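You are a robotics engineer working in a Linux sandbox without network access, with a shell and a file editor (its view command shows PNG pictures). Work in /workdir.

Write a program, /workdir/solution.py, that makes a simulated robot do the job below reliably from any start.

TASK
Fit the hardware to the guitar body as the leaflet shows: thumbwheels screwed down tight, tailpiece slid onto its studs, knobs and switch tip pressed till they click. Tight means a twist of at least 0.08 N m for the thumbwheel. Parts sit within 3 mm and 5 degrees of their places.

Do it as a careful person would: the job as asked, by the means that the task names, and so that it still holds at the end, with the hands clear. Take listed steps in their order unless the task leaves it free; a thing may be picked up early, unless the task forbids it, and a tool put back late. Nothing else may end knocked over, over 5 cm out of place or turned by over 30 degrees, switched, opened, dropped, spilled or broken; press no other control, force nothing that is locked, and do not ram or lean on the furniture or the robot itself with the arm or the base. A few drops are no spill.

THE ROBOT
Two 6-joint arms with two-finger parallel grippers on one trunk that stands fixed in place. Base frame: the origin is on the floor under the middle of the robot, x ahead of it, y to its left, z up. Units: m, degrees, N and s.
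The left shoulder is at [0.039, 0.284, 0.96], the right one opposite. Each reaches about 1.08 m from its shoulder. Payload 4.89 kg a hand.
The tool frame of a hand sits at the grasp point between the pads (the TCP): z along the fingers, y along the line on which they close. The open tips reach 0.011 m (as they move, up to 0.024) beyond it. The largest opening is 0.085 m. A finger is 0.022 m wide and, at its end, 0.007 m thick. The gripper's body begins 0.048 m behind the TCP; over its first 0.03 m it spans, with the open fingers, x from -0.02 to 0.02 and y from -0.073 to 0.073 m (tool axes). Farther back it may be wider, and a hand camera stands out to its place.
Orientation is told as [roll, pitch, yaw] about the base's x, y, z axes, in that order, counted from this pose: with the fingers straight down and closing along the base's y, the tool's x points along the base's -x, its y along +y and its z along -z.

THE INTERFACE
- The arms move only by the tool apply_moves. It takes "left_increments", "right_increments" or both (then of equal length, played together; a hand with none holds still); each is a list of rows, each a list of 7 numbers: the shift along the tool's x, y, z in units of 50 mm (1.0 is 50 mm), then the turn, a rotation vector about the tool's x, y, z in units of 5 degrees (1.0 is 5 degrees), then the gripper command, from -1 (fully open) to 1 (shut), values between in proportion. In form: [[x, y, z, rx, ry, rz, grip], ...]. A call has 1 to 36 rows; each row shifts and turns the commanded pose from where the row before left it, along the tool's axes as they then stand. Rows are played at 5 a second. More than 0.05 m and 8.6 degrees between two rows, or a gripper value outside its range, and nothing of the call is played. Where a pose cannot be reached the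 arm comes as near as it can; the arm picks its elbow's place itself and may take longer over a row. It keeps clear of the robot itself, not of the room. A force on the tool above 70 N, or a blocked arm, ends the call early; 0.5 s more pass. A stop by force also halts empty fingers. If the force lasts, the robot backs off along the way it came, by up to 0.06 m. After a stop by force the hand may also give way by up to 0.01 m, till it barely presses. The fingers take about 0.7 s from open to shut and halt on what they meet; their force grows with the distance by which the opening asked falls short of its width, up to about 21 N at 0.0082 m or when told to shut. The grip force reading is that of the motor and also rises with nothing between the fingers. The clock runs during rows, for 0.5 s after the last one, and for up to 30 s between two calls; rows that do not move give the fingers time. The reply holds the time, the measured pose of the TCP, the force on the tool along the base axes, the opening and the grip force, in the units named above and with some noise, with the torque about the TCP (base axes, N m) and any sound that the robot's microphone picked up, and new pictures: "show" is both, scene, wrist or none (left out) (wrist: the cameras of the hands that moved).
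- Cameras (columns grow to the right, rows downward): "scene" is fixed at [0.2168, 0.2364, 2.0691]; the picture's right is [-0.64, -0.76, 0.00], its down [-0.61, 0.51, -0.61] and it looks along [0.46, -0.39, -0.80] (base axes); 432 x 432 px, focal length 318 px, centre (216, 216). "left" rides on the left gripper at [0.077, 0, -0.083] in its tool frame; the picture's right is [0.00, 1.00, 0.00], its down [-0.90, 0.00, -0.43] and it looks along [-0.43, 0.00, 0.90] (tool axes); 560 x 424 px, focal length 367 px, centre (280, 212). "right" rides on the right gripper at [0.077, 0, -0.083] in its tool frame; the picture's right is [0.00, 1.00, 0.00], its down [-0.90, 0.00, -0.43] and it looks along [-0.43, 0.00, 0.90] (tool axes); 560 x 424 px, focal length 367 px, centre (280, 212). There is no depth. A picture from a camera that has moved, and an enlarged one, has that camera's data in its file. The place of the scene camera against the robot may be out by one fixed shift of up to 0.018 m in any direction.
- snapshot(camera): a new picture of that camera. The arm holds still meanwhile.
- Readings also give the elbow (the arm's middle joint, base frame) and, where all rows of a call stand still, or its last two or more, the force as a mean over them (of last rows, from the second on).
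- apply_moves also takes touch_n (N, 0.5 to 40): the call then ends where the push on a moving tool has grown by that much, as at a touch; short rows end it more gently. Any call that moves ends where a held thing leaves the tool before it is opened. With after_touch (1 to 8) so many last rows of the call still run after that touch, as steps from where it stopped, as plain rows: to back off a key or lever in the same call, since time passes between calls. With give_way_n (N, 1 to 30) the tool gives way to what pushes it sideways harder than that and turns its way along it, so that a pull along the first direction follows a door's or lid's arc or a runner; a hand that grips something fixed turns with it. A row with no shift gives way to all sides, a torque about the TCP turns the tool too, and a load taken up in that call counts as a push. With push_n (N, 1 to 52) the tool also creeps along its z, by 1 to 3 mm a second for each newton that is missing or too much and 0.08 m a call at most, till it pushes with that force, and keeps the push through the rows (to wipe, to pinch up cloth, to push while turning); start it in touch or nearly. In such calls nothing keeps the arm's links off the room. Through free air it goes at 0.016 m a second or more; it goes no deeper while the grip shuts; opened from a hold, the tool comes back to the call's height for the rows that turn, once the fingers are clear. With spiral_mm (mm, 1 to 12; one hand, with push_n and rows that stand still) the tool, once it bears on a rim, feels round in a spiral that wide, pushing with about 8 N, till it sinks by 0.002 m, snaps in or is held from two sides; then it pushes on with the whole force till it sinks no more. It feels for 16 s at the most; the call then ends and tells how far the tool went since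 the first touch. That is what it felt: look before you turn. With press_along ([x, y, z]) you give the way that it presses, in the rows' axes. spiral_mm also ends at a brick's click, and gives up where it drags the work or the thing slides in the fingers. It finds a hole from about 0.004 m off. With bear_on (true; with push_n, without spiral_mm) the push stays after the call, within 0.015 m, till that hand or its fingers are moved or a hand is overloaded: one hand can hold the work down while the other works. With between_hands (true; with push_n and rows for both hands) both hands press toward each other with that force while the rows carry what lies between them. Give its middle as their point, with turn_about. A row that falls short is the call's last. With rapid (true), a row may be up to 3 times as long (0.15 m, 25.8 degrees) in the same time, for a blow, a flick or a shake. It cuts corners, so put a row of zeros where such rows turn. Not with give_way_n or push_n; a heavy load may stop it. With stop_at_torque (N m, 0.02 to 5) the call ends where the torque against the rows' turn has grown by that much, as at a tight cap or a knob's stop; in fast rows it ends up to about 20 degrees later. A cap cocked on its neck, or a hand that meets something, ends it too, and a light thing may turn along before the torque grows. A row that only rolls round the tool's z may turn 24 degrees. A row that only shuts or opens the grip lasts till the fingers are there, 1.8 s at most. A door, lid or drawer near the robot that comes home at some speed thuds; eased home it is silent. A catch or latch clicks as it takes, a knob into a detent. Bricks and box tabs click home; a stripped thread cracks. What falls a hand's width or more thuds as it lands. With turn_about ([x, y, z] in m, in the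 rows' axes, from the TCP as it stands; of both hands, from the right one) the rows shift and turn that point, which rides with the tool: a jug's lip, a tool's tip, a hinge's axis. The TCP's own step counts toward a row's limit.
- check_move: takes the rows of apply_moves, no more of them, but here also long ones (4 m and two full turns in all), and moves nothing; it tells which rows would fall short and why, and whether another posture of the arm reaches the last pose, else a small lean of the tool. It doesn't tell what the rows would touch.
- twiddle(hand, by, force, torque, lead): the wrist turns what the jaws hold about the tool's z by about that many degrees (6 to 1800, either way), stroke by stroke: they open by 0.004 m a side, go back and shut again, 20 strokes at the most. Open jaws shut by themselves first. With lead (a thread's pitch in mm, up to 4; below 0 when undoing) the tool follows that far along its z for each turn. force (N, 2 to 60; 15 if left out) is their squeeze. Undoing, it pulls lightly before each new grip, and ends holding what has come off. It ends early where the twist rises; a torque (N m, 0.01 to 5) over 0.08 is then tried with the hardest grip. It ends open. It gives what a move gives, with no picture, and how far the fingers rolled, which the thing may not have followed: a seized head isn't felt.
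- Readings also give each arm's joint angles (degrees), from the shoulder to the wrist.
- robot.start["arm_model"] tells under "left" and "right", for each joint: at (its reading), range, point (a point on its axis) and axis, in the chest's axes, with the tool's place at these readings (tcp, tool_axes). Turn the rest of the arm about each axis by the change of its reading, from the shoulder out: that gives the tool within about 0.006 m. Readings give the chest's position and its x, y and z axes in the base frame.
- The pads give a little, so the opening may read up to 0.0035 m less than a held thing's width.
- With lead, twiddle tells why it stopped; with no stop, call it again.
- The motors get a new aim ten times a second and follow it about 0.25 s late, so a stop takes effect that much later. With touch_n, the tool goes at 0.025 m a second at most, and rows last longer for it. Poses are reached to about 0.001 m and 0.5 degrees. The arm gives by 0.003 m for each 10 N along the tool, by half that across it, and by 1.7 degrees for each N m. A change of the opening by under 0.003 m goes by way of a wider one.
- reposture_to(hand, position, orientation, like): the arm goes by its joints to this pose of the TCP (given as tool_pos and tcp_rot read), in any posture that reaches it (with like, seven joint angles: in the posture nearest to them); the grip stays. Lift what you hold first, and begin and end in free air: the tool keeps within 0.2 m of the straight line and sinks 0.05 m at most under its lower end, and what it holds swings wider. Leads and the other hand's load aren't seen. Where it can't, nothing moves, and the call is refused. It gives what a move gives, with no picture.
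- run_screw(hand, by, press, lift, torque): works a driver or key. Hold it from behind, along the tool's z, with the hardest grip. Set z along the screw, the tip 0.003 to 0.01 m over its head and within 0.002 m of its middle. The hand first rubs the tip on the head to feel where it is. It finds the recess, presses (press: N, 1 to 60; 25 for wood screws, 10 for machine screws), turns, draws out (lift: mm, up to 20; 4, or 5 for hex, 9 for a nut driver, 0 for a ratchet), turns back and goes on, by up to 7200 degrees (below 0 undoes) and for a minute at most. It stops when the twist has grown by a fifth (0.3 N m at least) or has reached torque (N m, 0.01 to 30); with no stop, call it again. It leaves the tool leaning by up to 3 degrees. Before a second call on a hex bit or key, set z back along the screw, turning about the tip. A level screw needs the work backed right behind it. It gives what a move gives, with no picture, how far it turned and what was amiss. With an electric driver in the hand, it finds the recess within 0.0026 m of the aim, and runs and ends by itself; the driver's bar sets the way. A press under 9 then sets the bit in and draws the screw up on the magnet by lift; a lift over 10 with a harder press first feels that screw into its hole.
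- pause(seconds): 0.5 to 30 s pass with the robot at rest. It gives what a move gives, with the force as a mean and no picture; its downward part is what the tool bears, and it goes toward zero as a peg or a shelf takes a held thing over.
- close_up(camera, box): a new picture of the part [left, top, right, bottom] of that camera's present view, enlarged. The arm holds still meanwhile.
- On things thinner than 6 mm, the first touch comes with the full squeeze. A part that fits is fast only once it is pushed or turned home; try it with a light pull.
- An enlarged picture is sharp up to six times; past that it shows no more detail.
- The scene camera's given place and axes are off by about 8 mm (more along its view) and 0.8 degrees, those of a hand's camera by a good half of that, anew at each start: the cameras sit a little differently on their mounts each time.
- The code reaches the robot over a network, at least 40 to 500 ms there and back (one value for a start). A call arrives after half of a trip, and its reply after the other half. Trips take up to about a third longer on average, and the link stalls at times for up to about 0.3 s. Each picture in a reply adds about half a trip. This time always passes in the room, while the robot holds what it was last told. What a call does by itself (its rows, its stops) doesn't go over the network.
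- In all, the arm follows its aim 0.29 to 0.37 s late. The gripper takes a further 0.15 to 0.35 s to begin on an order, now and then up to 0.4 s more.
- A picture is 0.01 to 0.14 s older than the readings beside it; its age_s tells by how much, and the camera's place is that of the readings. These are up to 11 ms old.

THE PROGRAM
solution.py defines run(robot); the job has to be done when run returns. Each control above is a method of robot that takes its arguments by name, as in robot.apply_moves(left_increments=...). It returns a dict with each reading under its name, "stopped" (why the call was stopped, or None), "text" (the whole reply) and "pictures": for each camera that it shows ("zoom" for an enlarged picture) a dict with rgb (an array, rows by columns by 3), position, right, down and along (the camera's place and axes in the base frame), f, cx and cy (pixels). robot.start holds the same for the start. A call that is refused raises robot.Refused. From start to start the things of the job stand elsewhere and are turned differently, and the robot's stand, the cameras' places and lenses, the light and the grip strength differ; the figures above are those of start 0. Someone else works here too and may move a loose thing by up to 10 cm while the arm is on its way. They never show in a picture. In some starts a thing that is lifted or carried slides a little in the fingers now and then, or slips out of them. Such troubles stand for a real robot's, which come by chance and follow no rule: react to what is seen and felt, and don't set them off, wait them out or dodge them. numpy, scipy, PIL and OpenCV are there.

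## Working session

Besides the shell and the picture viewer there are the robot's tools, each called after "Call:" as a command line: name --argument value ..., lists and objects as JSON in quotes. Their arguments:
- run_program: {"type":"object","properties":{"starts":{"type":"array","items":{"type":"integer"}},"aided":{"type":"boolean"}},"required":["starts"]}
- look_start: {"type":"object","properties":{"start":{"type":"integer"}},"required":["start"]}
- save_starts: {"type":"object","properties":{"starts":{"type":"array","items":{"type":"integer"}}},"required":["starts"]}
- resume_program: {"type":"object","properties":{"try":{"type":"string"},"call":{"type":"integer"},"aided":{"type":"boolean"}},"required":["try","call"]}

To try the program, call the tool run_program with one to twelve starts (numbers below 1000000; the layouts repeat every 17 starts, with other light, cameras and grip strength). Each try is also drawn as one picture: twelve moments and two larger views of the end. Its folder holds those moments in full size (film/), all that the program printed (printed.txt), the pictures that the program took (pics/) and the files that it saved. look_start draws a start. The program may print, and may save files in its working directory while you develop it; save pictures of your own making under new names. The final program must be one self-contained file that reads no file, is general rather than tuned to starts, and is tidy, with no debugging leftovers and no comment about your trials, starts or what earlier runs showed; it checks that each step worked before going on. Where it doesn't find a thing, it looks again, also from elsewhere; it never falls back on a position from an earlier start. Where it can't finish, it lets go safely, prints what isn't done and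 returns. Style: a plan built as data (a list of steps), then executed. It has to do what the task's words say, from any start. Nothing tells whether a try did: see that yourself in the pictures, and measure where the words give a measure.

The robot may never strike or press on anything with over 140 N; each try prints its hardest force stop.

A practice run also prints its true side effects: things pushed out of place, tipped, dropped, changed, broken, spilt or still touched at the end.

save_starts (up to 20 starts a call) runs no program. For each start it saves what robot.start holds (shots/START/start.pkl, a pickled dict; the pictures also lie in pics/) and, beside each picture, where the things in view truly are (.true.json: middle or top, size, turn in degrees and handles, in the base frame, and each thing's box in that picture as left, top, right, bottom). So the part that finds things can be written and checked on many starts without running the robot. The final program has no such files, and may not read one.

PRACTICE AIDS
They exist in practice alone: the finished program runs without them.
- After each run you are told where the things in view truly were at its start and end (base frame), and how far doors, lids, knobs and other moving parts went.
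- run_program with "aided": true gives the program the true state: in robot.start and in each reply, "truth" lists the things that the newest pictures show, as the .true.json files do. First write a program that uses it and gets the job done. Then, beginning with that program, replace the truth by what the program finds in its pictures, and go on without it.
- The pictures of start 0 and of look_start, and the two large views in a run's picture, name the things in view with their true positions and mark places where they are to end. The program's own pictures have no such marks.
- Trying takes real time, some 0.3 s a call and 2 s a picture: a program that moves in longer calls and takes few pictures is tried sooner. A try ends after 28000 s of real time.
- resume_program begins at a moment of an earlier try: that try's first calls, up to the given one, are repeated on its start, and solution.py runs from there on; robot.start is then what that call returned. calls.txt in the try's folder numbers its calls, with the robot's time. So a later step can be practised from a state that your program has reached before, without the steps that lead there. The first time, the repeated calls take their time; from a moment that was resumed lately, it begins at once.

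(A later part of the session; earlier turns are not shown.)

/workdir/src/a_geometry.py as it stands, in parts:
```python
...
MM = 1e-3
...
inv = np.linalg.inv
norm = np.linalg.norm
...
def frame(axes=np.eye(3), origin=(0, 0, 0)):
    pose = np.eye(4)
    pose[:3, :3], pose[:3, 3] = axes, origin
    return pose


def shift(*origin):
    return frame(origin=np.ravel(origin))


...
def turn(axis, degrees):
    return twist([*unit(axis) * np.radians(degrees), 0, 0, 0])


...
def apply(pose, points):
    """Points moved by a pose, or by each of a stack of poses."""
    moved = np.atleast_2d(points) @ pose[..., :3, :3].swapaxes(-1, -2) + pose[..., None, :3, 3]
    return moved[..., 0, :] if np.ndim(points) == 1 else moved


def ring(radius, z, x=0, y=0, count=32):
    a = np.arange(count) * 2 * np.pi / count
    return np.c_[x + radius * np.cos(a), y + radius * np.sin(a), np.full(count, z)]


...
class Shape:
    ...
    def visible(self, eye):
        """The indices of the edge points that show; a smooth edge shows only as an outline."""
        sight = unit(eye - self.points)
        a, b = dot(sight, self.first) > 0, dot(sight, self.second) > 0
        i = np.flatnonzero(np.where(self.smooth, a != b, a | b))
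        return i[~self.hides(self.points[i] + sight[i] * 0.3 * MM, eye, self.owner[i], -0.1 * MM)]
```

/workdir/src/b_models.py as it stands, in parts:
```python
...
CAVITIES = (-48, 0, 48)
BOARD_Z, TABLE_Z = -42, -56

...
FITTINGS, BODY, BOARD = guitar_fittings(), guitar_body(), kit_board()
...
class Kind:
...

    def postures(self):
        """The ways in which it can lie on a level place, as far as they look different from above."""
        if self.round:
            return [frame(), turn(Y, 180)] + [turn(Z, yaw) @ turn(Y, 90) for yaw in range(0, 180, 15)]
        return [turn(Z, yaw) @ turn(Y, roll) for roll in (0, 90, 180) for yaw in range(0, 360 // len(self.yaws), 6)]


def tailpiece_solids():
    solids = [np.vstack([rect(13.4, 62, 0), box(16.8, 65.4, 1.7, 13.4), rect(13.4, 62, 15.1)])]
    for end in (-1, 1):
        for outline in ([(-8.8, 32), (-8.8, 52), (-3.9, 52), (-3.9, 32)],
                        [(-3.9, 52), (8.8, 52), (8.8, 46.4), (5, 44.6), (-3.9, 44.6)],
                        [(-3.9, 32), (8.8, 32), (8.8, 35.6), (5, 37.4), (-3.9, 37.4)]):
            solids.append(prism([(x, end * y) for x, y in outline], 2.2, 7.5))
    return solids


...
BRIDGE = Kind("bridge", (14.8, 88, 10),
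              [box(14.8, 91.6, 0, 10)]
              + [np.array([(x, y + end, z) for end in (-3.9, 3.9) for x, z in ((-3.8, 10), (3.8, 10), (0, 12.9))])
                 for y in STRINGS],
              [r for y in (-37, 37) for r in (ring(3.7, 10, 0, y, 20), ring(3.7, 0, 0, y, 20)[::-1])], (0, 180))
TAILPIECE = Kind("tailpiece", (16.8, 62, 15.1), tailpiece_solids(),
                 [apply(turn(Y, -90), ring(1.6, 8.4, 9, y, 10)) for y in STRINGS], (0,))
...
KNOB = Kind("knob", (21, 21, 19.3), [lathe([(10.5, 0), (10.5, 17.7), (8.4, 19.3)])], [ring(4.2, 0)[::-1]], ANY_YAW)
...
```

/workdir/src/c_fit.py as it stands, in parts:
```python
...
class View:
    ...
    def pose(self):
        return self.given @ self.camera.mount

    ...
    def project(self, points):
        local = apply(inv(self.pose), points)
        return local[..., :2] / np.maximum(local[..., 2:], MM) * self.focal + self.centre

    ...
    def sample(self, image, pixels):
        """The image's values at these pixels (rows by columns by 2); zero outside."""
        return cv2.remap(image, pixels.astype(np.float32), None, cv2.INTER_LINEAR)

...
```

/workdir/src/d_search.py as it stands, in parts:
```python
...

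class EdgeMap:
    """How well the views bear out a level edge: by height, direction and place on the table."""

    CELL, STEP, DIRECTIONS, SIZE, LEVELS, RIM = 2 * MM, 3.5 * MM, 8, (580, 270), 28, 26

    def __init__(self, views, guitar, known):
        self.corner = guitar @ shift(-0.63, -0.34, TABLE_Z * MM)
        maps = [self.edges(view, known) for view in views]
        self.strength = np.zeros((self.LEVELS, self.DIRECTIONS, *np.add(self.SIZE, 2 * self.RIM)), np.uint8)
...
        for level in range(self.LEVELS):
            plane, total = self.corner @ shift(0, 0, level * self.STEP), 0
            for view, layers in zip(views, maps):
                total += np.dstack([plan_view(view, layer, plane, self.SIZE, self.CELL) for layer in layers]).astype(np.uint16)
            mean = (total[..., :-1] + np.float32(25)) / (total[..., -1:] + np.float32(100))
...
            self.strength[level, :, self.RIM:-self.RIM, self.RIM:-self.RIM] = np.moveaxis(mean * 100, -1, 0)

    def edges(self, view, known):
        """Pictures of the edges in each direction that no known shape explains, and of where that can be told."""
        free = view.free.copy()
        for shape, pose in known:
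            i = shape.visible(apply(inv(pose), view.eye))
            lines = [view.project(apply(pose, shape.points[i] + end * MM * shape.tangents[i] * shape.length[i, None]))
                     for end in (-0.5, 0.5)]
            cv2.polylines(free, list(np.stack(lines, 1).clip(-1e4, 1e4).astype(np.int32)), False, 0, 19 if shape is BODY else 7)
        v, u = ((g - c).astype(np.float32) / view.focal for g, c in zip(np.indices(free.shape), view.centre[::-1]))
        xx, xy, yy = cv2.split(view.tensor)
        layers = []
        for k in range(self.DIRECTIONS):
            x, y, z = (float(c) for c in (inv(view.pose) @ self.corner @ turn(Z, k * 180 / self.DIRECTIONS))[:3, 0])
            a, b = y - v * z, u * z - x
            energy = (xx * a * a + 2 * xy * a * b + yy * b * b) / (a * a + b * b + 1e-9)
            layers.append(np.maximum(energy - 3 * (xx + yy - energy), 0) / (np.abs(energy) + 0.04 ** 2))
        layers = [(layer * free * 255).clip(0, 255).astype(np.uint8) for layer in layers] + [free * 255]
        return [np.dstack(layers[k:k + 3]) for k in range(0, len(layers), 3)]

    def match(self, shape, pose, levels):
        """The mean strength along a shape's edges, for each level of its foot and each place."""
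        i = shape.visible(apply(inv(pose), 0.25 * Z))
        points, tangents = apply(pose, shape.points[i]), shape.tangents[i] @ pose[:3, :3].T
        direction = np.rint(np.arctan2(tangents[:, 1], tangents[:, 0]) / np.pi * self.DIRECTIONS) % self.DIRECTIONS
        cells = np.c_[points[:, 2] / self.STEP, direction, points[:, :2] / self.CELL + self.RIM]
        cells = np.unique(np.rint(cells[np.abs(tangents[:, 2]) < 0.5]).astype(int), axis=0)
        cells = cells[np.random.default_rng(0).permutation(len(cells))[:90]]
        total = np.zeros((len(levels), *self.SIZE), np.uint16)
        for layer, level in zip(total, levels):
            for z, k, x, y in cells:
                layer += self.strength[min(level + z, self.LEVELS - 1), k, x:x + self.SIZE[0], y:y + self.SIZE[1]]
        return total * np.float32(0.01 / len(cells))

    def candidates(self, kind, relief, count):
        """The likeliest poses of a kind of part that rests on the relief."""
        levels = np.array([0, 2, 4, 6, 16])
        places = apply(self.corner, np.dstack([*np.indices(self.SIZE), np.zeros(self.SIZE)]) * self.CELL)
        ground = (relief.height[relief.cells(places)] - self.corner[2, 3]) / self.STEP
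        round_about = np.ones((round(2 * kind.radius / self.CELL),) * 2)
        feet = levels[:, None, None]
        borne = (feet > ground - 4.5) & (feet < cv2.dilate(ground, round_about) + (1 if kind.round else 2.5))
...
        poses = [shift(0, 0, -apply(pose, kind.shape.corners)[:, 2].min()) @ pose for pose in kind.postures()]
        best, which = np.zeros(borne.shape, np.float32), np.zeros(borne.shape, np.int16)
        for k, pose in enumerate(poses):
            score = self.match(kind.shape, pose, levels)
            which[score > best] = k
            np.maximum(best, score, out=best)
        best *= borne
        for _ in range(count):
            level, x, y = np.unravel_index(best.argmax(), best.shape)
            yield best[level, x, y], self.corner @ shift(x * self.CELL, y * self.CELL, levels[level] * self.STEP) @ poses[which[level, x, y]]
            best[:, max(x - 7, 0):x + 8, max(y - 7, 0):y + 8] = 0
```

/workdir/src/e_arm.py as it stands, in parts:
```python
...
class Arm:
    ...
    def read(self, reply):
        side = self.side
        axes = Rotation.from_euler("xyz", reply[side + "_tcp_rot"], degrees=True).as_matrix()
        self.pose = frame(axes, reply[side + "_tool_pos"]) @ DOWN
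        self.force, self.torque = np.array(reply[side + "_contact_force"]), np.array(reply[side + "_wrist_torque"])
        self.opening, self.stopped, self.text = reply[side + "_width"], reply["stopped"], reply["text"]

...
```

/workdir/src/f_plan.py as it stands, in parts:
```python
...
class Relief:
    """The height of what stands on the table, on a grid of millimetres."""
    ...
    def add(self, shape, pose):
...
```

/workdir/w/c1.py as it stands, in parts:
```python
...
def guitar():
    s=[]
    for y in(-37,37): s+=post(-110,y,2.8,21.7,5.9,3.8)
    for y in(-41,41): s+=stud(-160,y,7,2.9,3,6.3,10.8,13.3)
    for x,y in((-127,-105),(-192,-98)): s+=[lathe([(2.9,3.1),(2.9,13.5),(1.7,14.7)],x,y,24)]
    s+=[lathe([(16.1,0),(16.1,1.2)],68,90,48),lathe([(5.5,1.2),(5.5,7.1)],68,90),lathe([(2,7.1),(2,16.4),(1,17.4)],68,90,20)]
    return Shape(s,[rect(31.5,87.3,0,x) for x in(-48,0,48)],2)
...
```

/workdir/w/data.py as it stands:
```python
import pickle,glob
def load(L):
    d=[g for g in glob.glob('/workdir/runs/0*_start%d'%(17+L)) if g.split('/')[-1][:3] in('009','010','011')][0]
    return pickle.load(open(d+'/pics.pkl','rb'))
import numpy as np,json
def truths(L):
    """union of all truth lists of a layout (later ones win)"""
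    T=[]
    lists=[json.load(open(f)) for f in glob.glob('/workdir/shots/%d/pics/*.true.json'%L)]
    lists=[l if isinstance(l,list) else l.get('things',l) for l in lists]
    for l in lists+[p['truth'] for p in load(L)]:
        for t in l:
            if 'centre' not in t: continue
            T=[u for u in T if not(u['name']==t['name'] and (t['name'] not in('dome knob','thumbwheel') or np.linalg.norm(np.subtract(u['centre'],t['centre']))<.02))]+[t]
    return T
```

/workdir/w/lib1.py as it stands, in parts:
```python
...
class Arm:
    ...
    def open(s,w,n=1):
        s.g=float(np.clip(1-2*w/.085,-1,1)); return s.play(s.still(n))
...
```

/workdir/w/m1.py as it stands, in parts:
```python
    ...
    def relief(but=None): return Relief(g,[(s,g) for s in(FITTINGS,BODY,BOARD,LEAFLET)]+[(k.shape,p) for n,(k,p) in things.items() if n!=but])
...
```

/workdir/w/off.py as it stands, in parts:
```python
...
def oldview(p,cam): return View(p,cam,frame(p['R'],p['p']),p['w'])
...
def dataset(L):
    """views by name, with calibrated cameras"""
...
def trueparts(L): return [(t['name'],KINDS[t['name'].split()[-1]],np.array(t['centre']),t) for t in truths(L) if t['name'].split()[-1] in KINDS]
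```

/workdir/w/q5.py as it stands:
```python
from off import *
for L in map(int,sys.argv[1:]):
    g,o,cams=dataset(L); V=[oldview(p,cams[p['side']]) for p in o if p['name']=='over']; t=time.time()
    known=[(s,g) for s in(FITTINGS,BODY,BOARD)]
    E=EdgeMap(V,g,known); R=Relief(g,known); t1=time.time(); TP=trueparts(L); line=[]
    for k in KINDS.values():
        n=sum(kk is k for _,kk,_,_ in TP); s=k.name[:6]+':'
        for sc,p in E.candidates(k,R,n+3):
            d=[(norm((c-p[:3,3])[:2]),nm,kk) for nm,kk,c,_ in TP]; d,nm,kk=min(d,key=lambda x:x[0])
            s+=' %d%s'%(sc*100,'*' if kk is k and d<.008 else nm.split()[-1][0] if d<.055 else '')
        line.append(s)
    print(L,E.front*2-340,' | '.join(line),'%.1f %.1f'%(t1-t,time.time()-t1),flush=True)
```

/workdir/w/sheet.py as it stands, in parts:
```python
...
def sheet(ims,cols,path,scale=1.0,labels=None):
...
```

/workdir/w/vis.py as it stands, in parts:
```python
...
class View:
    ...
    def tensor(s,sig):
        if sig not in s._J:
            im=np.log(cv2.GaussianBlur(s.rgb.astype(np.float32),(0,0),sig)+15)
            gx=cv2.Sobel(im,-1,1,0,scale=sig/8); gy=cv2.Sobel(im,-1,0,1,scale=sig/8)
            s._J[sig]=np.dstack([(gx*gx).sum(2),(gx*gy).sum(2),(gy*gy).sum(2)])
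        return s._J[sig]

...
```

View /workdir/w/v.png

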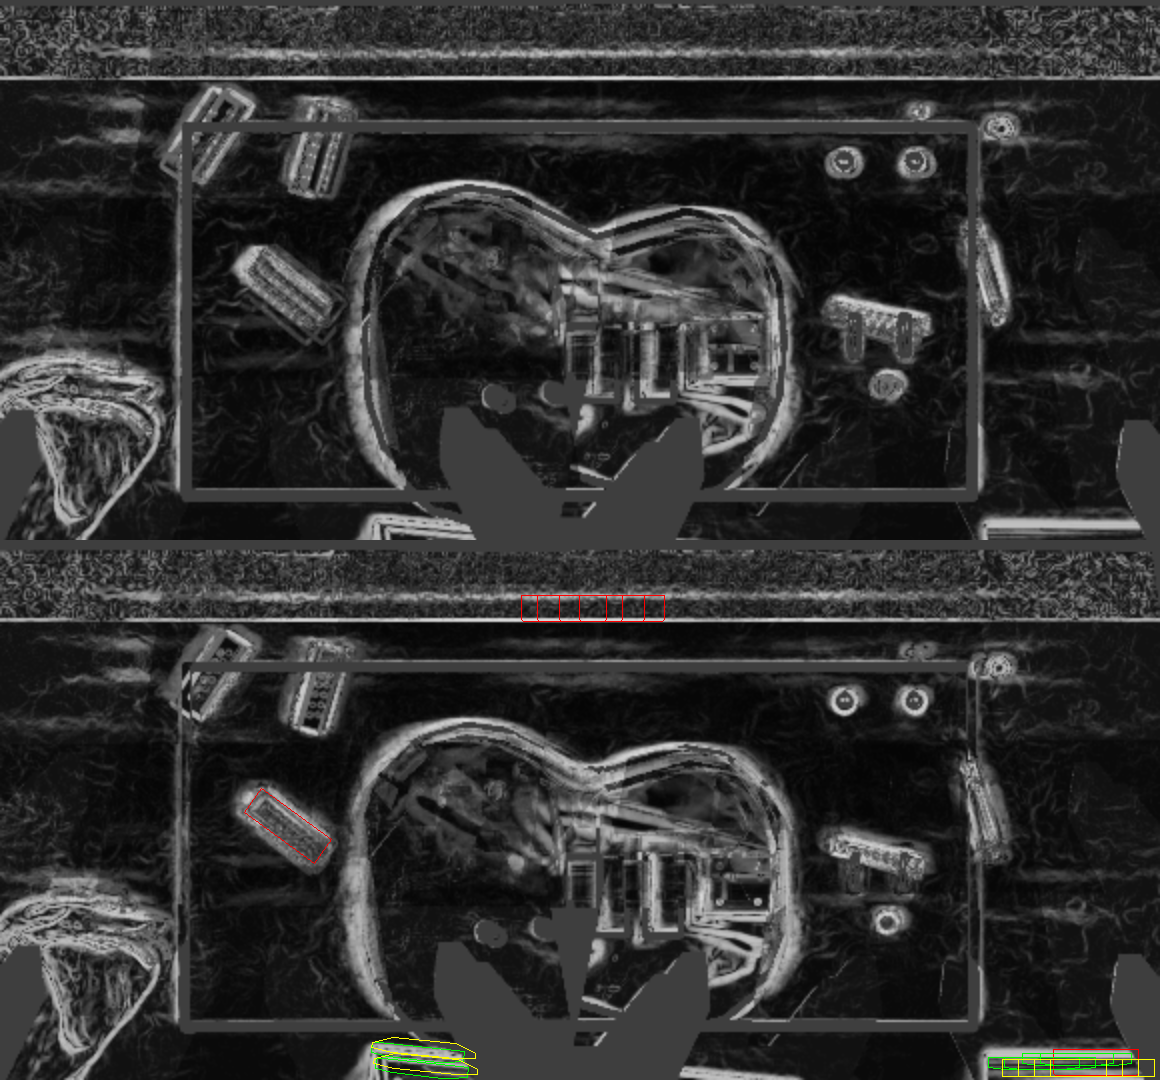

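```bash
cd /workdir/w; python3 - <<'E'
s=open('/workdir/src/d_search.py').read()
s=s.replace("""        for level in range(self.LEVELS):
            plane, total""","""        self.front = 0
        for level in range(self.LEVELS):
            plane, total""")
s=s.replace("""            mean = (total[..., :-1] + np.float32(25)) / (total[..., -1:] + np.float32(100))
""","""            mean = (total[..., :-1] + np.float32(25)) / (total[..., -1:] + np.float32(100))
            if level == 0:
                self.front = mean[:, :55, 0].mean(0).argmax()
            mean[:, :self.front - 5] = 0.2
            for k, line in ((0, np.ones((65, 1))), (self.DIRECTIONS // 2, np.ones((1, 65)))):
                mean[..., k] -= np.maximum(cv2.morphologyEx(mean[..., k], cv2.MORPH_OPEN, line) - 0.25, 0)
""")
s=s.replace("""        poses = [shift(0, 0, -apply""","""        borne[..., :self.front + 2] = borne[..., -22:] = False
        poses = [shift(0, 0, -apply""")
s=s.replace("False, 0, 7)","False, 0, 19 if shape is BODY else 7)")
open('/workdir/src/d_search.py','w').write(s)
s=open('q5.py').read()
s=s.replace("print(L,","print(L,E.front*2-340,")
open('q5.py','w').write(s)
E
(python3 q5.py 0 1 2 3 4 5 6 7 8 > a.txt &  python3 q5.py 9 10 11 12 13 14 15 16 > b.txt; wait); cat a.txt b.txt
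```

```text
0 -264 pickup: 65* 64* 54b 53* 52 51 | bridge: 63 63b 60 59 | tailpi: 50 49 47 46b | knob: 70* 69* 64t 59t 50b | switch: 57 53b 52b 51t | thumbw: 55* 54* 53 52t 51b 3.4 4.7
1 -264 pickup: 72* 67* 56* 51p 50 49 | bridge: 61p 59 59p 58 | tailpi: 49b 47 46b 45 | knob: 63* 62t 62t 54* 50p | switch: 66* 51 50 50b | thumbw: 54* 54* 51 50 49p 2.3 4.3
2 -264 pickup: 76* 60t 56* 55t 54* 49p | bridge: 77* 61 57 57p | tailpi: 54b 51b 47* 46 | knob: 65t 63t 49* 48b 48* | switch: 58b 58b 57b 56b | thumbw: 55* 55* 51 50 50 2.3 4.3
3 -264 pickup: 70* 64* 55* 48p 48t 45p | bridge: 63* 57t 57 52t | tailpi: 56* 45b 43 43t | knob: 64t 63t 51b 51t 51* | switch: 57* 51t 51b 50t | thumbw: 60* 59t 57* 55t 52k 2.4 4.3
4 -266 pickup: 79* 76* 55* 53p 52p 51p | bridge: 63* 60p 59 56 | tailpi: 51* 50b 48 48 | knob: 64t 63t 54* 51b 45 | switch: 60* 52b 52b 51 | thumbw: 57* 57* 50 49 48 3.0 4.5
5 -264 pickup: 65* 56* 56* 47 45 43p | bridge: 56 55 54 54 | tailpi: 46 43* 43 43 | knob: 65* 63t 63t 60* 49p | switch: 59* 56b 51 50 | thumbw: 57* 55* 51p 50 50 2.4 4.2
6 -264 pickup: 66* 62* 58* 49p 48 47p | bridge: 69* 56p 54 53p | tailpi: 52* 49b 45b 44p | knob: 75* 69* 65t 64t 55b | switch: 60* 56b 52 51b | thumbw: 57* 57t 55* 53 49p 2.3 4.2
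7 -266 pickup: 68* 65* 61* 51p 49 48p | bridge: 64 58p 57 57p | tailpi: 51* 43 42 42 | knob: 68* 66* 63t 62t 48b | switch: 55* 51 50 50b | thumbw: 59* 57* 55t 52t 51p 2.7 5.4
8 -264 pickup: 71* 69p 61* 53p 51* 50p | bridge: 64 63* 61p 61p | tailpi: 50 49b 49b 47p | knob: 68* 63t 62t 62* 51b | switch: 56p 54* 51p 50p | thumbw: 58* 57* 57t 49 48b 2.4 4.4
9 -264 pickup: 76* 61* 59* 53p 51p 50p | bridge: 60 59 57 57p | tailpi: 46 46 45b 44 | knob: 64t 64t 61* 47p 46t | switch: 54 53* 51p 50 | thumbw: 59* 57* 49 49 49t 3.4 4.7
10 -264 pickup: 80* 64* 59* 49 49p 47p | bridge: 57 57 57 56 | tailpi: 49* 46 43 43 | knob: 64t 64t 53* 49t 46t | switch: 61* 50 48 48 | thumbw: 58* 57* 53t 51 50 2.2 4.2
11 -264 pickup: 76* 60* 60* 57p 54p 50p | bridge: 66b 65* 59b 59p | tailpi: 47b 46 44 44b | knob: 64t 64t 60* 50b 48t | switch: 60* 54b 54b 53b | thumbw: 58* 58t 58* 55b 53 2.3 4.2
12 -264 pickup: 73* 58* 50p 50p 47 46t | bridge: 65* 57b 54 54p | tailpi: 59* 50b 45t 45b | knob: 65t 63t 52* 50b 50* | switch: 58* 55b 53b 53b | thumbw: 60* 56* 53t 52 49b 2.3 4.6
13 -264 pickup: 63* 60* 60* 49p 45p 44 | bridge: 55 55 53* 53 | tailpi: 44b 42 41* 41b | knob: 64t 63t 61* 46b 45p | switch: 60* 50k 48 48 | thumbw: 59* 56* 51 48p 48 2.9 5.0
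14 -264 pickup: 75* 62* 52p 51p 48t 47 | bridge: 60t 59 58 56p | tailpi: 48* 47b 45 44 | knob: 66t 63t 59* 54* 51b | switch: 58* 53b 51 48 | thumbw: 56* 56* 51 50 50b 2.3 4.3
15 -264 pickup: 72* 58* 54* 50p 48 47p | bridge: 59 59 58 57 | tailpi: 52* 50 47 47 | knob: 66* 64* 63t 62t 48t | switch: 55* 51 51b 51 | thumbw: 59* 57* 56t 51 50 2.3 4.5
16 -264 pickup: 80* 61* 59* 55p 48 47 | bridge: 61* 60t 57 56p | tailpi: 48 48* 47 46b | knob: 67* 64t 62t 56* 53b | switch: 57* 50 49 49 | thumbw: 56* 56* 52t 52 50t 2.4 4.9
```

```bash
cd /workdir/w; cat > q6.py <<'E'
from off import *
ims=[]
for L in map(int,sys.argv[1:]):
    g,o,cams=dataset(L); V=[oldview(p,cams[p['side']]) for p in o if p['name']=='over']; t=time.time()
    known=[(s,g) for s in(FITTINGS,BODY,BOARD)]
    E=EdgeMap(V,g,known); R=Relief(g,known)
    im=np.dstack([E.strength[7].max(0)[26:-26,26:-26]*2.5]*3).clip(0,255).astype(np.uint8); im=cv2.resize(np.ascontiguousarray(im.transpose(1,0,2)),None,fx=2,fy=2)
    for k,c in((BRIDGE,(0,255,0)),(TAILPIECE,(255,255,0)),(KNOB,(255,0,255))):
        for sc,p in E.candidates(k,R,7):
            q=apply(inv(E.corner)@p,k.shape.corners)/MM
            cv2.polylines(im,[cv2.convexHull(q[:,:2].astype(np.int32))],True,c)
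    ims.append(im[60:,80:-60])
sheet(ims,2,'v.png',.9)
E
python3 q6.py 0 9 10 15
```

```text
(no output)
```

View /workdir/w/v.png

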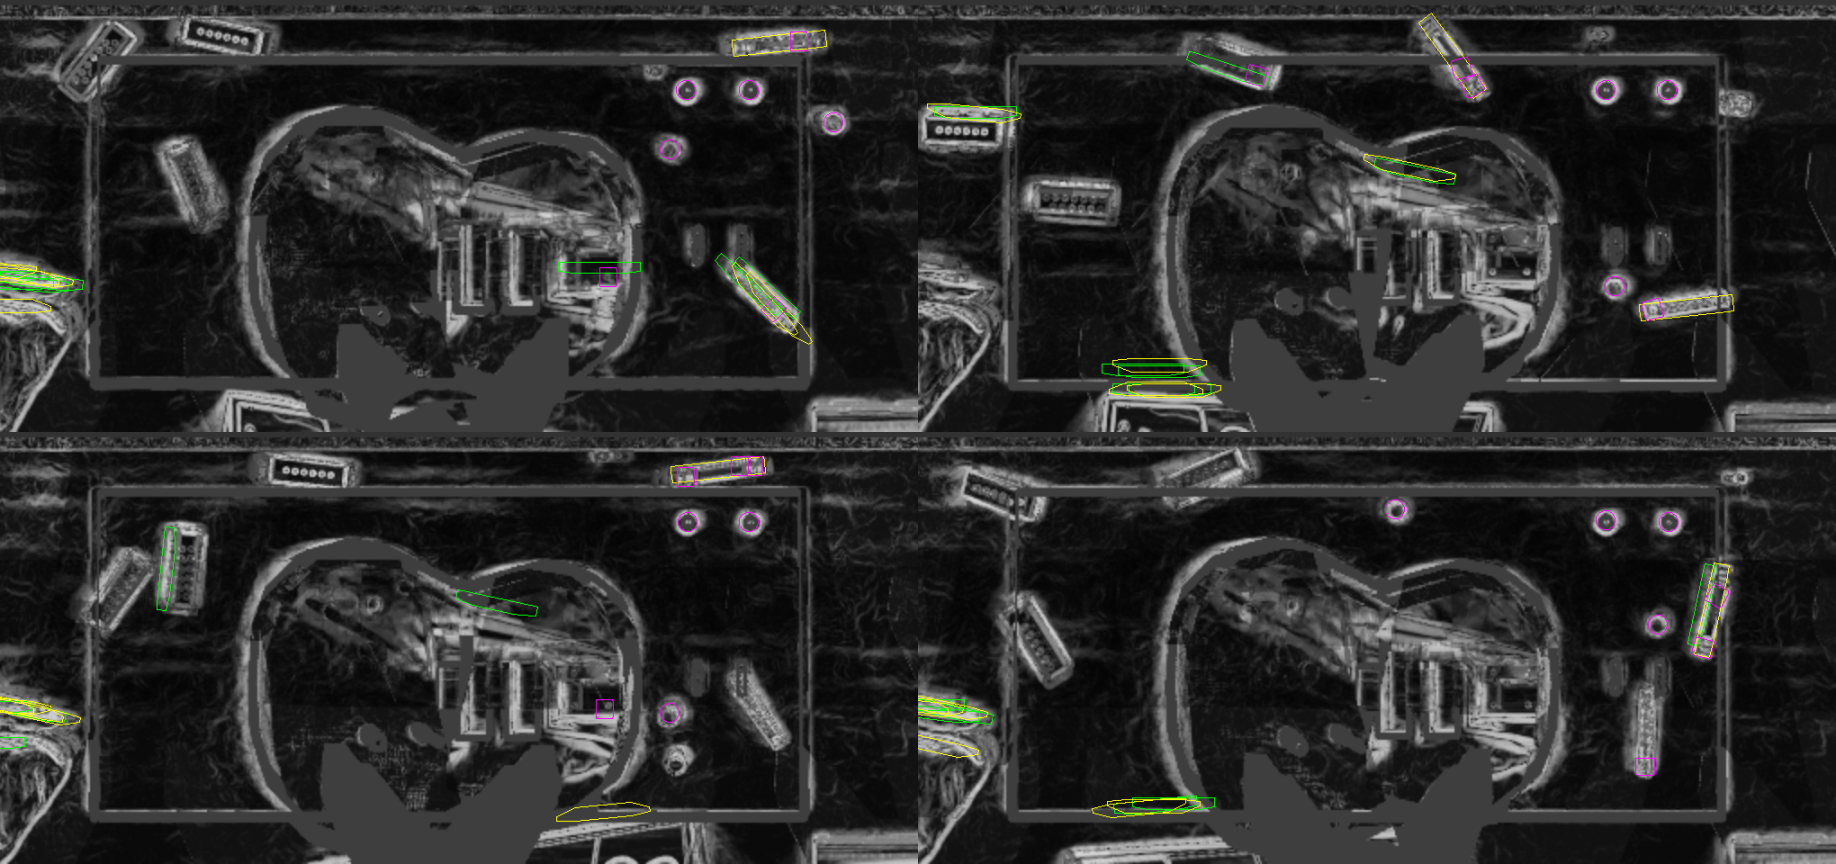

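```bash
cd /workdir/w; python3 - <<'E'
s=open('/workdir/src/d_search.py').read()
s=s.replace("(self.LEVELS, self.DIRECTIONS, *np.add","(self.LEVELS, self.DIRECTIONS + 1, *np.add").replace("(580, 270), 28, 26","(580, 270), 28, 36")
s=s.replace("""            self.strength[level, :,""","""            mean = np.dstack([mean, 1 - mean.max(-1)])
            self.strength[level, :,""")
a=s.index("    def match(self"); b=s.index("    def candidates")
s=s[:a]+'''    def match(self, shape, pose, levels):
        """How strong a shape's edges are and how plain its surroundings, for each level of its foot and each place."""
        i = shape.visible(apply(inv(pose), 0.25 * Z))
        points, tangents = apply(pose, shape.points[i]), shape.tangents[i] @ pose[:3, :3].T
        direction = np.rint(np.arctan2(tangents[:, 1], tangents[:, 0]) / np.pi * self.DIRECTIONS) % self.DIRECTIONS
        edges = np.c_[points[:, 2] / self.STEP, direction, points[:, :2] / self.CELL][np.abs(tangents[:, 2]) < 0.5]
        top = points[:, 2].max()
        grown = (apply(pose, shape.corners)[:, None] + ring(7 * MM + top / 4, 0, count=8))[..., :2]
        hull = cv2.convexHull(np.float32(grown.reshape(-1, 2) / self.CELL))[:, 0]
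        round_about = [(0.7 * top / self.STEP, self.DIRECTIONS, *point) for a, b in zip(hull, np.roll(hull, 1, 0))
                       for point in np.linspace(a, b, int(norm(a - b)) + 1, endpoint=False)]
        score = -1
        for cells, count in ((edges, 70), (round_about, 30)):
            cells = np.unique(np.rint(cells).astype(int), axis=0) + [0, 0, self.RIM, self.RIM]
            cells = cells[np.random.default_rng(0).permutation(len(cells))[:count]]
            total = np.zeros((len(levels), *self.SIZE), np.uint16)
            for layer, level in zip(total, levels):
                for z, k, x, y in cells:
                    layer += self.strength[min(level + z, self.LEVELS - 1), k, x:x + self.SIZE[0], y:y + self.SIZE[1]]
            score = score + total * np.float32(0.01 / len(cells))
        return score

'''+s[b:]
open('/workdir/src/d_search.py','w').write(s)
E
(python3 q5.py 0 1 2 3 4 5 6 7 8 > a.txt &  python3 q5.py 9 10 11 12 13 14 15 16 > b.txt; wait); cat a.txt b.txt
```

```text
0 -264 pickup: 49* 39* 37b 29b 27p 26t | bridge: 35* 33 31 30 | tailpi: 31 28 27 27* | knob: 56* 55* 51t 48t 27t | switch: 31* 23k 22 21 | thumbw: 41* 36* 25k 24t 24p 2.8 5.5
1 -264 pickup: 51* 50* 33b 30* 30p 29p | bridge: 44p 40* 35p 34p | tailpi: 34b 30b 30p 29b | knob: 50* 49t 48t 36b 36* | switch: 50* 22b 22 21 | thumbw: 39* 35* 27b 26 23p 2.5 5.1
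2 -264 pickup: 60* 49t 44t 38* 33b 33t | bridge: 64* 40p 36p 35 | tailpi: 40b 40b 32* 30b | knob: 51t 51t 30b 29* 29* | switch: 35* 30b 29b 23b | thumbw: 38* 37* 28 27b 23 2.6 5.3
3 -264 pickup: 55* 39* 29b 28p 28t 27p | bridge: 44* 31p 31p 30 | tailpi: 40* 28b 27t 26t | knob: 52t 50t 30b 30t 29* | switch: 36* 25t 24 23 | thumbw: 43* 38* 34k 34t 32t 2.7 5.5
4 -266 pickup: 61* 58* 38* 35p 30p 30b | bridge: 47* 40p 36p 34t | tailpi: 40b 35* 34b 27 | knob: 53t 51t 34* 29b 28b | switch: 36* 25b 25b 24t | thumbw: 42* 36* 27 27t 26 2.6 5.6
5 -264 pickup: 50* 32b 28* 28* 28p 25p | bridge: 32 31* 30 30 | tailpi: 30* 26 25b 25t | knob: 52t 48t 45* 42* 24b | switch: 43* 25 25 23 | thumbw: 38* 32* 24p 24p 23k 2.6 5.5
6 -264 pickup: 46* 42* 36* 32b 31p 31p | bridge: 56* 38b 35b 35p | tailpi: 39b 35* 32b 26 | knob: 64* 54t 51t 48* 29b | switch: 44* 26b 24b 23 | thumbw: 44* 38t 38* 30t 25p 2.9 6.0
7 -266 pickup: 49* 43* 40* 31p 28t 27b | bridge: 41 38p 34p 33p | tailpi: 33* 32b 25b 24p | knob: 50* 50t 49t 48* 30b | switch: 28* 25 25 23p | thumbw: 40* 39* 36t 35t 24b 2.8 5.9
8 -264 pickup: 52* 42* 40* 37p 34b 30p | bridge: 44p 42 42* 42p | tailpi: 32b 30 30p 29b | knob: 50t 49* 48t 38* 29b | switch: 35* 26b 24p 24t | thumbw: 42* 36* 35t 26b 26t 2.6 5.7
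9 -264 pickup: 62* 45* 41p 39* 32p 30p | bridge: 36p 35p 34 34p | tailpi: 31p 30b 27 25p | knob: 54t 51t 48* 28t 26p | switch: 39* 24p 22 21p | thumbw: 44* 39* 24p 24p 23k 2.7 5.5
10 -264 pickup: 67* 42* 38* 31p 31p 27p | bridge: 35p 31 30 29b | tailpi: 36* 29p 25 24 | knob: 53t 52t 34* 26* 22b | switch: 42* 23 21 21p | thumbw: 43* 38* 28t 28p 25 2.5 5.2
11 -264 pickup: 52* 48* 38* 35p 34b 32t | bridge: 38b 36p 36b 32p | tailpi: 29b 26* 26b 25 | knob: 54t 50t 37* 31t 28* | switch: 38* 22 22 22 | thumbw: 42* 39* 31t 29 28t 2.6 5.2
12 -264 pickup: 57* 41* 36b 36p 33p 28t | bridge: 44* 38p 33b 32p | tailpi: 39* 38b 30b 29b | knob: 52t 49t 33* 33b 29* | switch: 35* 24 24 23 | thumbw: 43* 39* 31t 24 23p 2.6 6.2
13 -264 pickup: 43* 37* 33b 33* 28p 27p | bridge: 38b 33b 31 29b | tailpi: 31b 27* 24b 24 | knob: 52t 50t 46* 24b 24b | switch: 37* 28b 23 23 | thumbw: 43* 37* 25b 24 24 2.6 5.6
14 -264 pickup: 60* 44* 38p 36b 28p 28t | bridge: 39p 37 36* 34p | tailpi: 33b 31b 31* 27p | knob: 52t 52t 44* 32* 31b | switch: 40* 26b 23 23 | thumbw: 40* 39* 29b 26p 25t 2.8 6.3
15 -264 pickup: 58* 36* 36p 31b 31* 27t | bridge: 35 34 32 31t | tailpi: 35* 32 31 26 | knob: 52t 51* 50* 49t 27t | switch: 38* 22 22 22 | thumbw: 43* 38* 33t 27 26p 2.7 5.6
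16 -264 pickup: 67* 41* 39* 36b 34t 33t | bridge: 42* 38t 37p 36p | tailpi: 31* 30b 27 27p | knob: 52t 52* 48t 37* 33b | switch: 41* 24 23p 22b | thumbw: 38* 36* 28b 28t 24p 2.7 5.6
```

```bash
cd /workdir/w; python3 - <<'E'
s=open('/workdir/src/d_search.py').read()
s=s[:s.index("class EdgeMap")]+'''def edge_layers(tensor, count):
    """How clearly there is an edge along each of so many directions of a picture."""
    xx, xy, yy = cv2.split(tensor)
    for k in range(count):
        a, b = float(-np.sin(k * np.pi / count)), float(np.cos(k * np.pi / count))
        energy = np.maximum(xx * (a * a) + xy * (2 * a * b) + yy * (b * b), 0)
        yield np.maximum(energy - 4 * (xx + yy - energy), 0) / (energy + 0.04 ** 2)


def busyness(tensor):
    energy = tensor[..., 0] + tensor[..., 2]
    return energy / (energy + 0.06 ** 2)


def sites(views, guitar, relief, known):
    """Where the views show a long or a small thing that the known shapes do not explain.

    Returns two lists of poses, the likeliest first; a long thing lies along its pose's y."""
    cell, corner = 2 * MM, guitar @ shift(-0.66, TABLE_FRONT * MM + 0.003, 0)
    places = apply(corner, np.dstack([*np.indices((610, 215)), np.zeros((610, 215))]) * cell)
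    places[..., 2] = cv2.medianBlur(relief.height[relief.cells(places)], 5) + 0.009
    busy, seen = 0.1, 0.5
    for view in views:
        free = view.free.astype(np.float32)
        for shape, pose in known:
            i = shape.visible(apply(inv(pose), view.eye))
            ends = [apply(pose, shape.points[i] + end * MM * shape.tangents[i] * shape.length[i, None]) for end in (-0.5, 0.5)]
            lines = view.project(np.stack(ends, 1)).clip(-1e4, 1e4).astype(np.int32)
            cv2.polylines(free, list(lines), False, 0, 25 if shape is BODY else 9)
        pixels = view.project(places)
        busy, seen = busy + view.sample(busyness(view.tensor) * free, pixels), seen + view.sample(free, pixels)
    busy = busy / seen
    x, y = np.mgrid[-34:35, -34:35] * cell / MM
    found = []
    for length, width, yaws in ((32, 13, range(0, 180, 6)), (0, 10, [0])):
        scores = []
        for c, s in zip(np.cos(np.radians(yaws)), np.sin(np.radians(yaws))):
            reach = np.hypot(c * x + s * y, np.maximum(np.abs(c * y - s * x) - length, 0)) - width
            inside, outside = reach < 0, (reach > 9) & (reach < 18)
            scores.append(cv2.filter2D(busy, -1, inside / inside.sum() - outside / outside.sum()))
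        best = np.max(scores, 0)
        peaks = np.argwhere((best == cv2.dilate(best, np.ones((13, 13)))) & (best > 0.13))
        found.append([shift(places[i, j]) @ frame(guitar[:3, :3]) @ turn(Z, yaws[np.argmax([m[i, j] for m in scores])])
                      for i, j in sorted(peaks, key=lambda peak: -best[tuple(peak)])])
        sites.scores=getattr(sites,'scores',[])[-1:]+[sorted([best[tuple(p)] for p in peaks])[::-1]]; sites.busy=busy
    return found
'''
open('/workdir/src/d_search.py','w').write(s)
s=open('/workdir/src/b_models.py').read()
s=s.replace("BOARD_Z, TABLE_Z = -42, -56","BOARD_Z, TABLE_Z, TABLE_FRONT = -42, -56, -264")
a=s.index("    def postures"); b=s.index("def tailpiece_solids")
s=s[:a].rstrip()+"\n\n\n"+s[b:]
open('/workdir/src/b_models.py','w').write(s)
E
cat > q5.py <<'E'
from off import *
ims=[]
for L in range(17):
    g,o,cams=dataset(L); V=[oldview(p,cams[p['side']]) for p in o if p['name']=='over']; t=time.time()
    known=[(s,g) for s in(FITTINGS,BODY,BOARD)]
    R=Relief(g,known[1:]); TP=trueparts(L); line=[]
    F=sites(V,g,R,known)
    for ps,scs,long in zip(F,sites.scores,(1,0)):
        s=''; got=set()
        for p,sc in zip(ps,scs):
            d=[(norm((c-p[:3,3])[:2]),nm,kk,i) for i,(nm,kk,c,_) in enumerate(TP)]; d,nm,kk,i=min(d,key=lambda x:x[0])
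            if kk.round!=long and d<.02: s+=' %d*%d'%(sc*100,d*1e3); got.add(i)
            elif d>.055: s+=' %d'%(sc*100)
        line.append(s+str([nm for i,(nm,kk,c,_) in enumerate(TP) if kk.round!=long and i not in got] or ''))
    print(L,' | '.join(line),'%.1f'%(time.time()-t),flush=True)
    if L in(0,9,10,15): ims.append(np.dstack([(sites.busy.T*255).astype(np.uint8)]*3))
sheet(ims,2,'v.png',1.5)
E
python3 q5.py
```

```text
0  53*3 47*1 39 32 29 28 28*13 27 26 25 23*19 23 22 20 20 19*17 19 19 19 19 18 17 16 15 15 14 14 13['cream pickup'] |  55*3 55*1 51*5 42 37 34 34 32 31 30 30*7 29 29*7 29 29 29 27 26 26 26 26 24 24 23 22 20 20 19 19 19 18 18 17 17 17 16 16 16 15 15 15 14 13 13 13 13 13 0.4
1  54*3 48*2 39*15 36 31 27 26 24 23 21 20*19 20*15 20 20 19 19 18 18 16 16 15 15 14 14 14 13 13 13['black pickup'] |  65*1 50*7 49*6 40 40 36 29 29 29 29 29 28 27 27*7 26 26*7 26 25 24 24 23 23 22 22 21 20 20 19 19 19 19 18 17 17 17 16 15 15 15 15 15 15 15 15 14 14 13 13 13 13 0.4
2  58*2 48*2 36*18 34 29 28 25*8 25 24 22 21 20 20 19*6 19 17 16 16 15 15 14 14 13 13 13 13 |  59*1 44*3 38 36 34 33 32 30 30 30*7 27*7 27 26*7 26 26 24 24 24 22 22 21 21 21 20 19 19 18 18 18 18 18 18 17 17 16 15 15 15 15 14 14 14 14 14 14 13 13 0.4
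3  53*3 31*16 30 30*12 29*12 28 25 24 23 23 23 23 23 22 22 21 20 20 20 19*17 17 17 16 15 15 15 14 14 14 13 13 13['cream pickup'] |  58*3 51*4 39*3 38 34 34 33 30*7 30 29 28 26 26 25*5 25 23 23 22 21 21 21 20 20 19 19 19 18 18 18 17 17 16 16 16 15 15 15 15 15 15 15 15 15 14 14 14 14 14 14 14 13 13 0.4
4  61*5 48*1 35 33 32*17 31 28*8 25 25 23 22 22*15 21 21 21 20 20 20 19*15 18 18 16 16 15 13 13 |  54*2 51*7 40 39 36 35 31*4 30 30 30 29 29 27*7 27 26 25*7 25 24 24 23 23 22 21 21 21 21 20 19 19 19 18 18 17 17 16 16 16 15 15 15 15 14 14 14 14 14 14 14 13 13 0.4
5  47*4 42*1 34*15 32 29 26 25*11 25 24 23 23 22 22 20 18 18 18 17 17 17 16 16 15 14 14 14 14 14*18 14 13 |  54*10 39*4 38 38 37*9 35 34 32 32 31 28 27 27*7 26 24 24 23 23 23*7 23 23 22 20 19 19 19 19 18 18 18 18 17 17 16 16 15 15 15 15 15 14 13 13 13 13 13 13 13 0.4
6  51*5 39*10 38*12 30 27*14 26*9 24 24 24 24 22 22*17 21 21 21 20*17 19 18*15 18 17 17 15 15 14 14 14 13 |  48*1 41*3 39*3 36 34 33 33 32 31 29 28 28*7 28 28 27*7 26 26 26 25 22 21 21 21 21 20 20 18 17 17 17 16 16 16 15 15 15 15 14 14 14 14 14 13 13 13 13 13 0.4
7  54*4 40*13 40*9 30 30*12 28*13 27*14 26 26 24 24 24 23 22 22 18 18 17 15 15 15 15 14 14 14 14 13 13 13['cream pickup'] |  59*3 45*5 42*3 37 36 35 35 33 31 30 27*7 27 27*9 27 25 25 25 24 23 23 23 21 21 21 21 20 20 20 20 19 18 18 18 17 17 17 17 15 15 15 15 15 14 14 13 13 13 13 13 13 0.4
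8  51*3 42*1 33*18 32 30 27*15 27*5 26 25 23*16 23 22 21 21 20 19 19 18 17 17 16 16 16 15 15 14 13 |  54*1 42*5 38 38*5 36 35 30 29 29*7 29 28 28 27*7 26 26 26 25 24 24 23 23 23 22 20 20 20 19 19 19 19 19 18 17 17 17 17 16 16 16 15 15 15 15 14 14 14 14 14 13 13 0.4
9  45*10 38*8 30 27 26 26 25 25*16 25*10 25 23*14 23 23*10 23 22 19 18 17 16 14 14 14 13 13 |  56*4 55*0 48*6 38 36 32 31 31 30*7 28*7 28 27 26 26 23 22 22 22 20 20 20 20 19 19 19 18 18 18 18 16 16 16 16 15 15 15 15 15 15 14 14 14 14 14 0.4
10  43*4 37*0 34 30 29 25 24 24*16 24*7 23 23 23 22*18 21 21 20 20 20 20 19 19 19*19 18*10 17 16 15 15 13 13 13 13 13 |  63*1 47*8 46*9 40 38 36 33 32 31 31 30 29 29 29 28*7 28 28 27*7 26 26 25 24 23 23 22 22 21 21 20 20 19 18 18 18 17 17 17 16 16 16 15 15 15 15 15 14 14 14 13 13 13 13 13 13 13 0.4
11  54*4 44*1 34 31*10 29 25 25*17 24 24 23 22 21 20 20 19 18 18 17 17 17 17 16 16*19 16 15 15*19 14 13 13 13 13 |  54*1 43*5 38 38 35 35*4 33 32 32 31 29*7 26*5 26 25 25 25 25 25 24 24 23 22 21 20 20 20 19 19 18 18 18 18 17 17 16 16 16 15 15 15 15 15 15 14 14 13 13 13 13 13 13 0.4
12  57*2 46*0 32 31 29*19 25 24 24 24 23 23 23 22*14 21 20*17 19 18 18 17 17 16 16 15 15 14 14 13 13 13 13 |  60*2 50*7 44*2 38 38 38 35 34 32 29 29*9 27 26*9 25 25 24 24 24 24 23 22 21 20 19 18 18 18 18 17 17 17 17 17 16 16 16 15 15 14 14 14 13 13 13 0.4
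13  47*1 47*9 35*13 31 29 26 25 25 23 22*16 22 21 20 20 19*16 18 18 18 18 18 17 17*11 17 16 15 14 13 |  56*1 42*6 39*2 38 34 32 31 29 29 28*7 27*7 26 26 26 25 24 24 24 23 23 23 23 23 22 21 21 20 20 19 19 19 19 19 18 18 17 17 17 16 16 16 16 15 15 15 15 15 14 14 14 14 13 0.4
14  50*3 49*1 34 30*17 29 28 27 25 25*16 25 23 22 22 20 20 19*14 18 17 17 17 16 15 14 13 13 13 |  62*1 50*5 38 38 37*4 34 33 32 31 31 31 31 30*7 29*7 28 27 27 24 24 24 23 22 22 20 18 18 17 17 16 16 16 15 14 14 14 14 14 13 13 13 13 13 13 13 0.4
15  46*1 36 32*9 29 26 26 25 25 25*10 24 23 22 21*16 19 18 18*12 18 17*15 15 15 14 14 14 13 |  52*2 43*6 40 39 39*5 38 35 31 31 29 29 29*7 28 27*9 26 26 25 25 24 24 23 22 22 21 20 20 20 20 19 19 18 18 18 18 17 17 16 16 15 15 15 15 15 14 13 13 13 13 13 13 0.4
16  50*3 40*18 34 32 28*17 28 26 25 25*10 24 24 23*11 22 22 21 21 18 17 17 17 16 15 13 13 |  63*2 46*4 40 38 36 35 35*6 32 30 30 29 27 27 27 27 26*7 26*5 25 25 24 23 23 23 23 22 22 22 21 20 19 19 18 17 17 16 16 15 15 15 14 14 14 13 13 13 13 13 13 13 13 13 0.4
```

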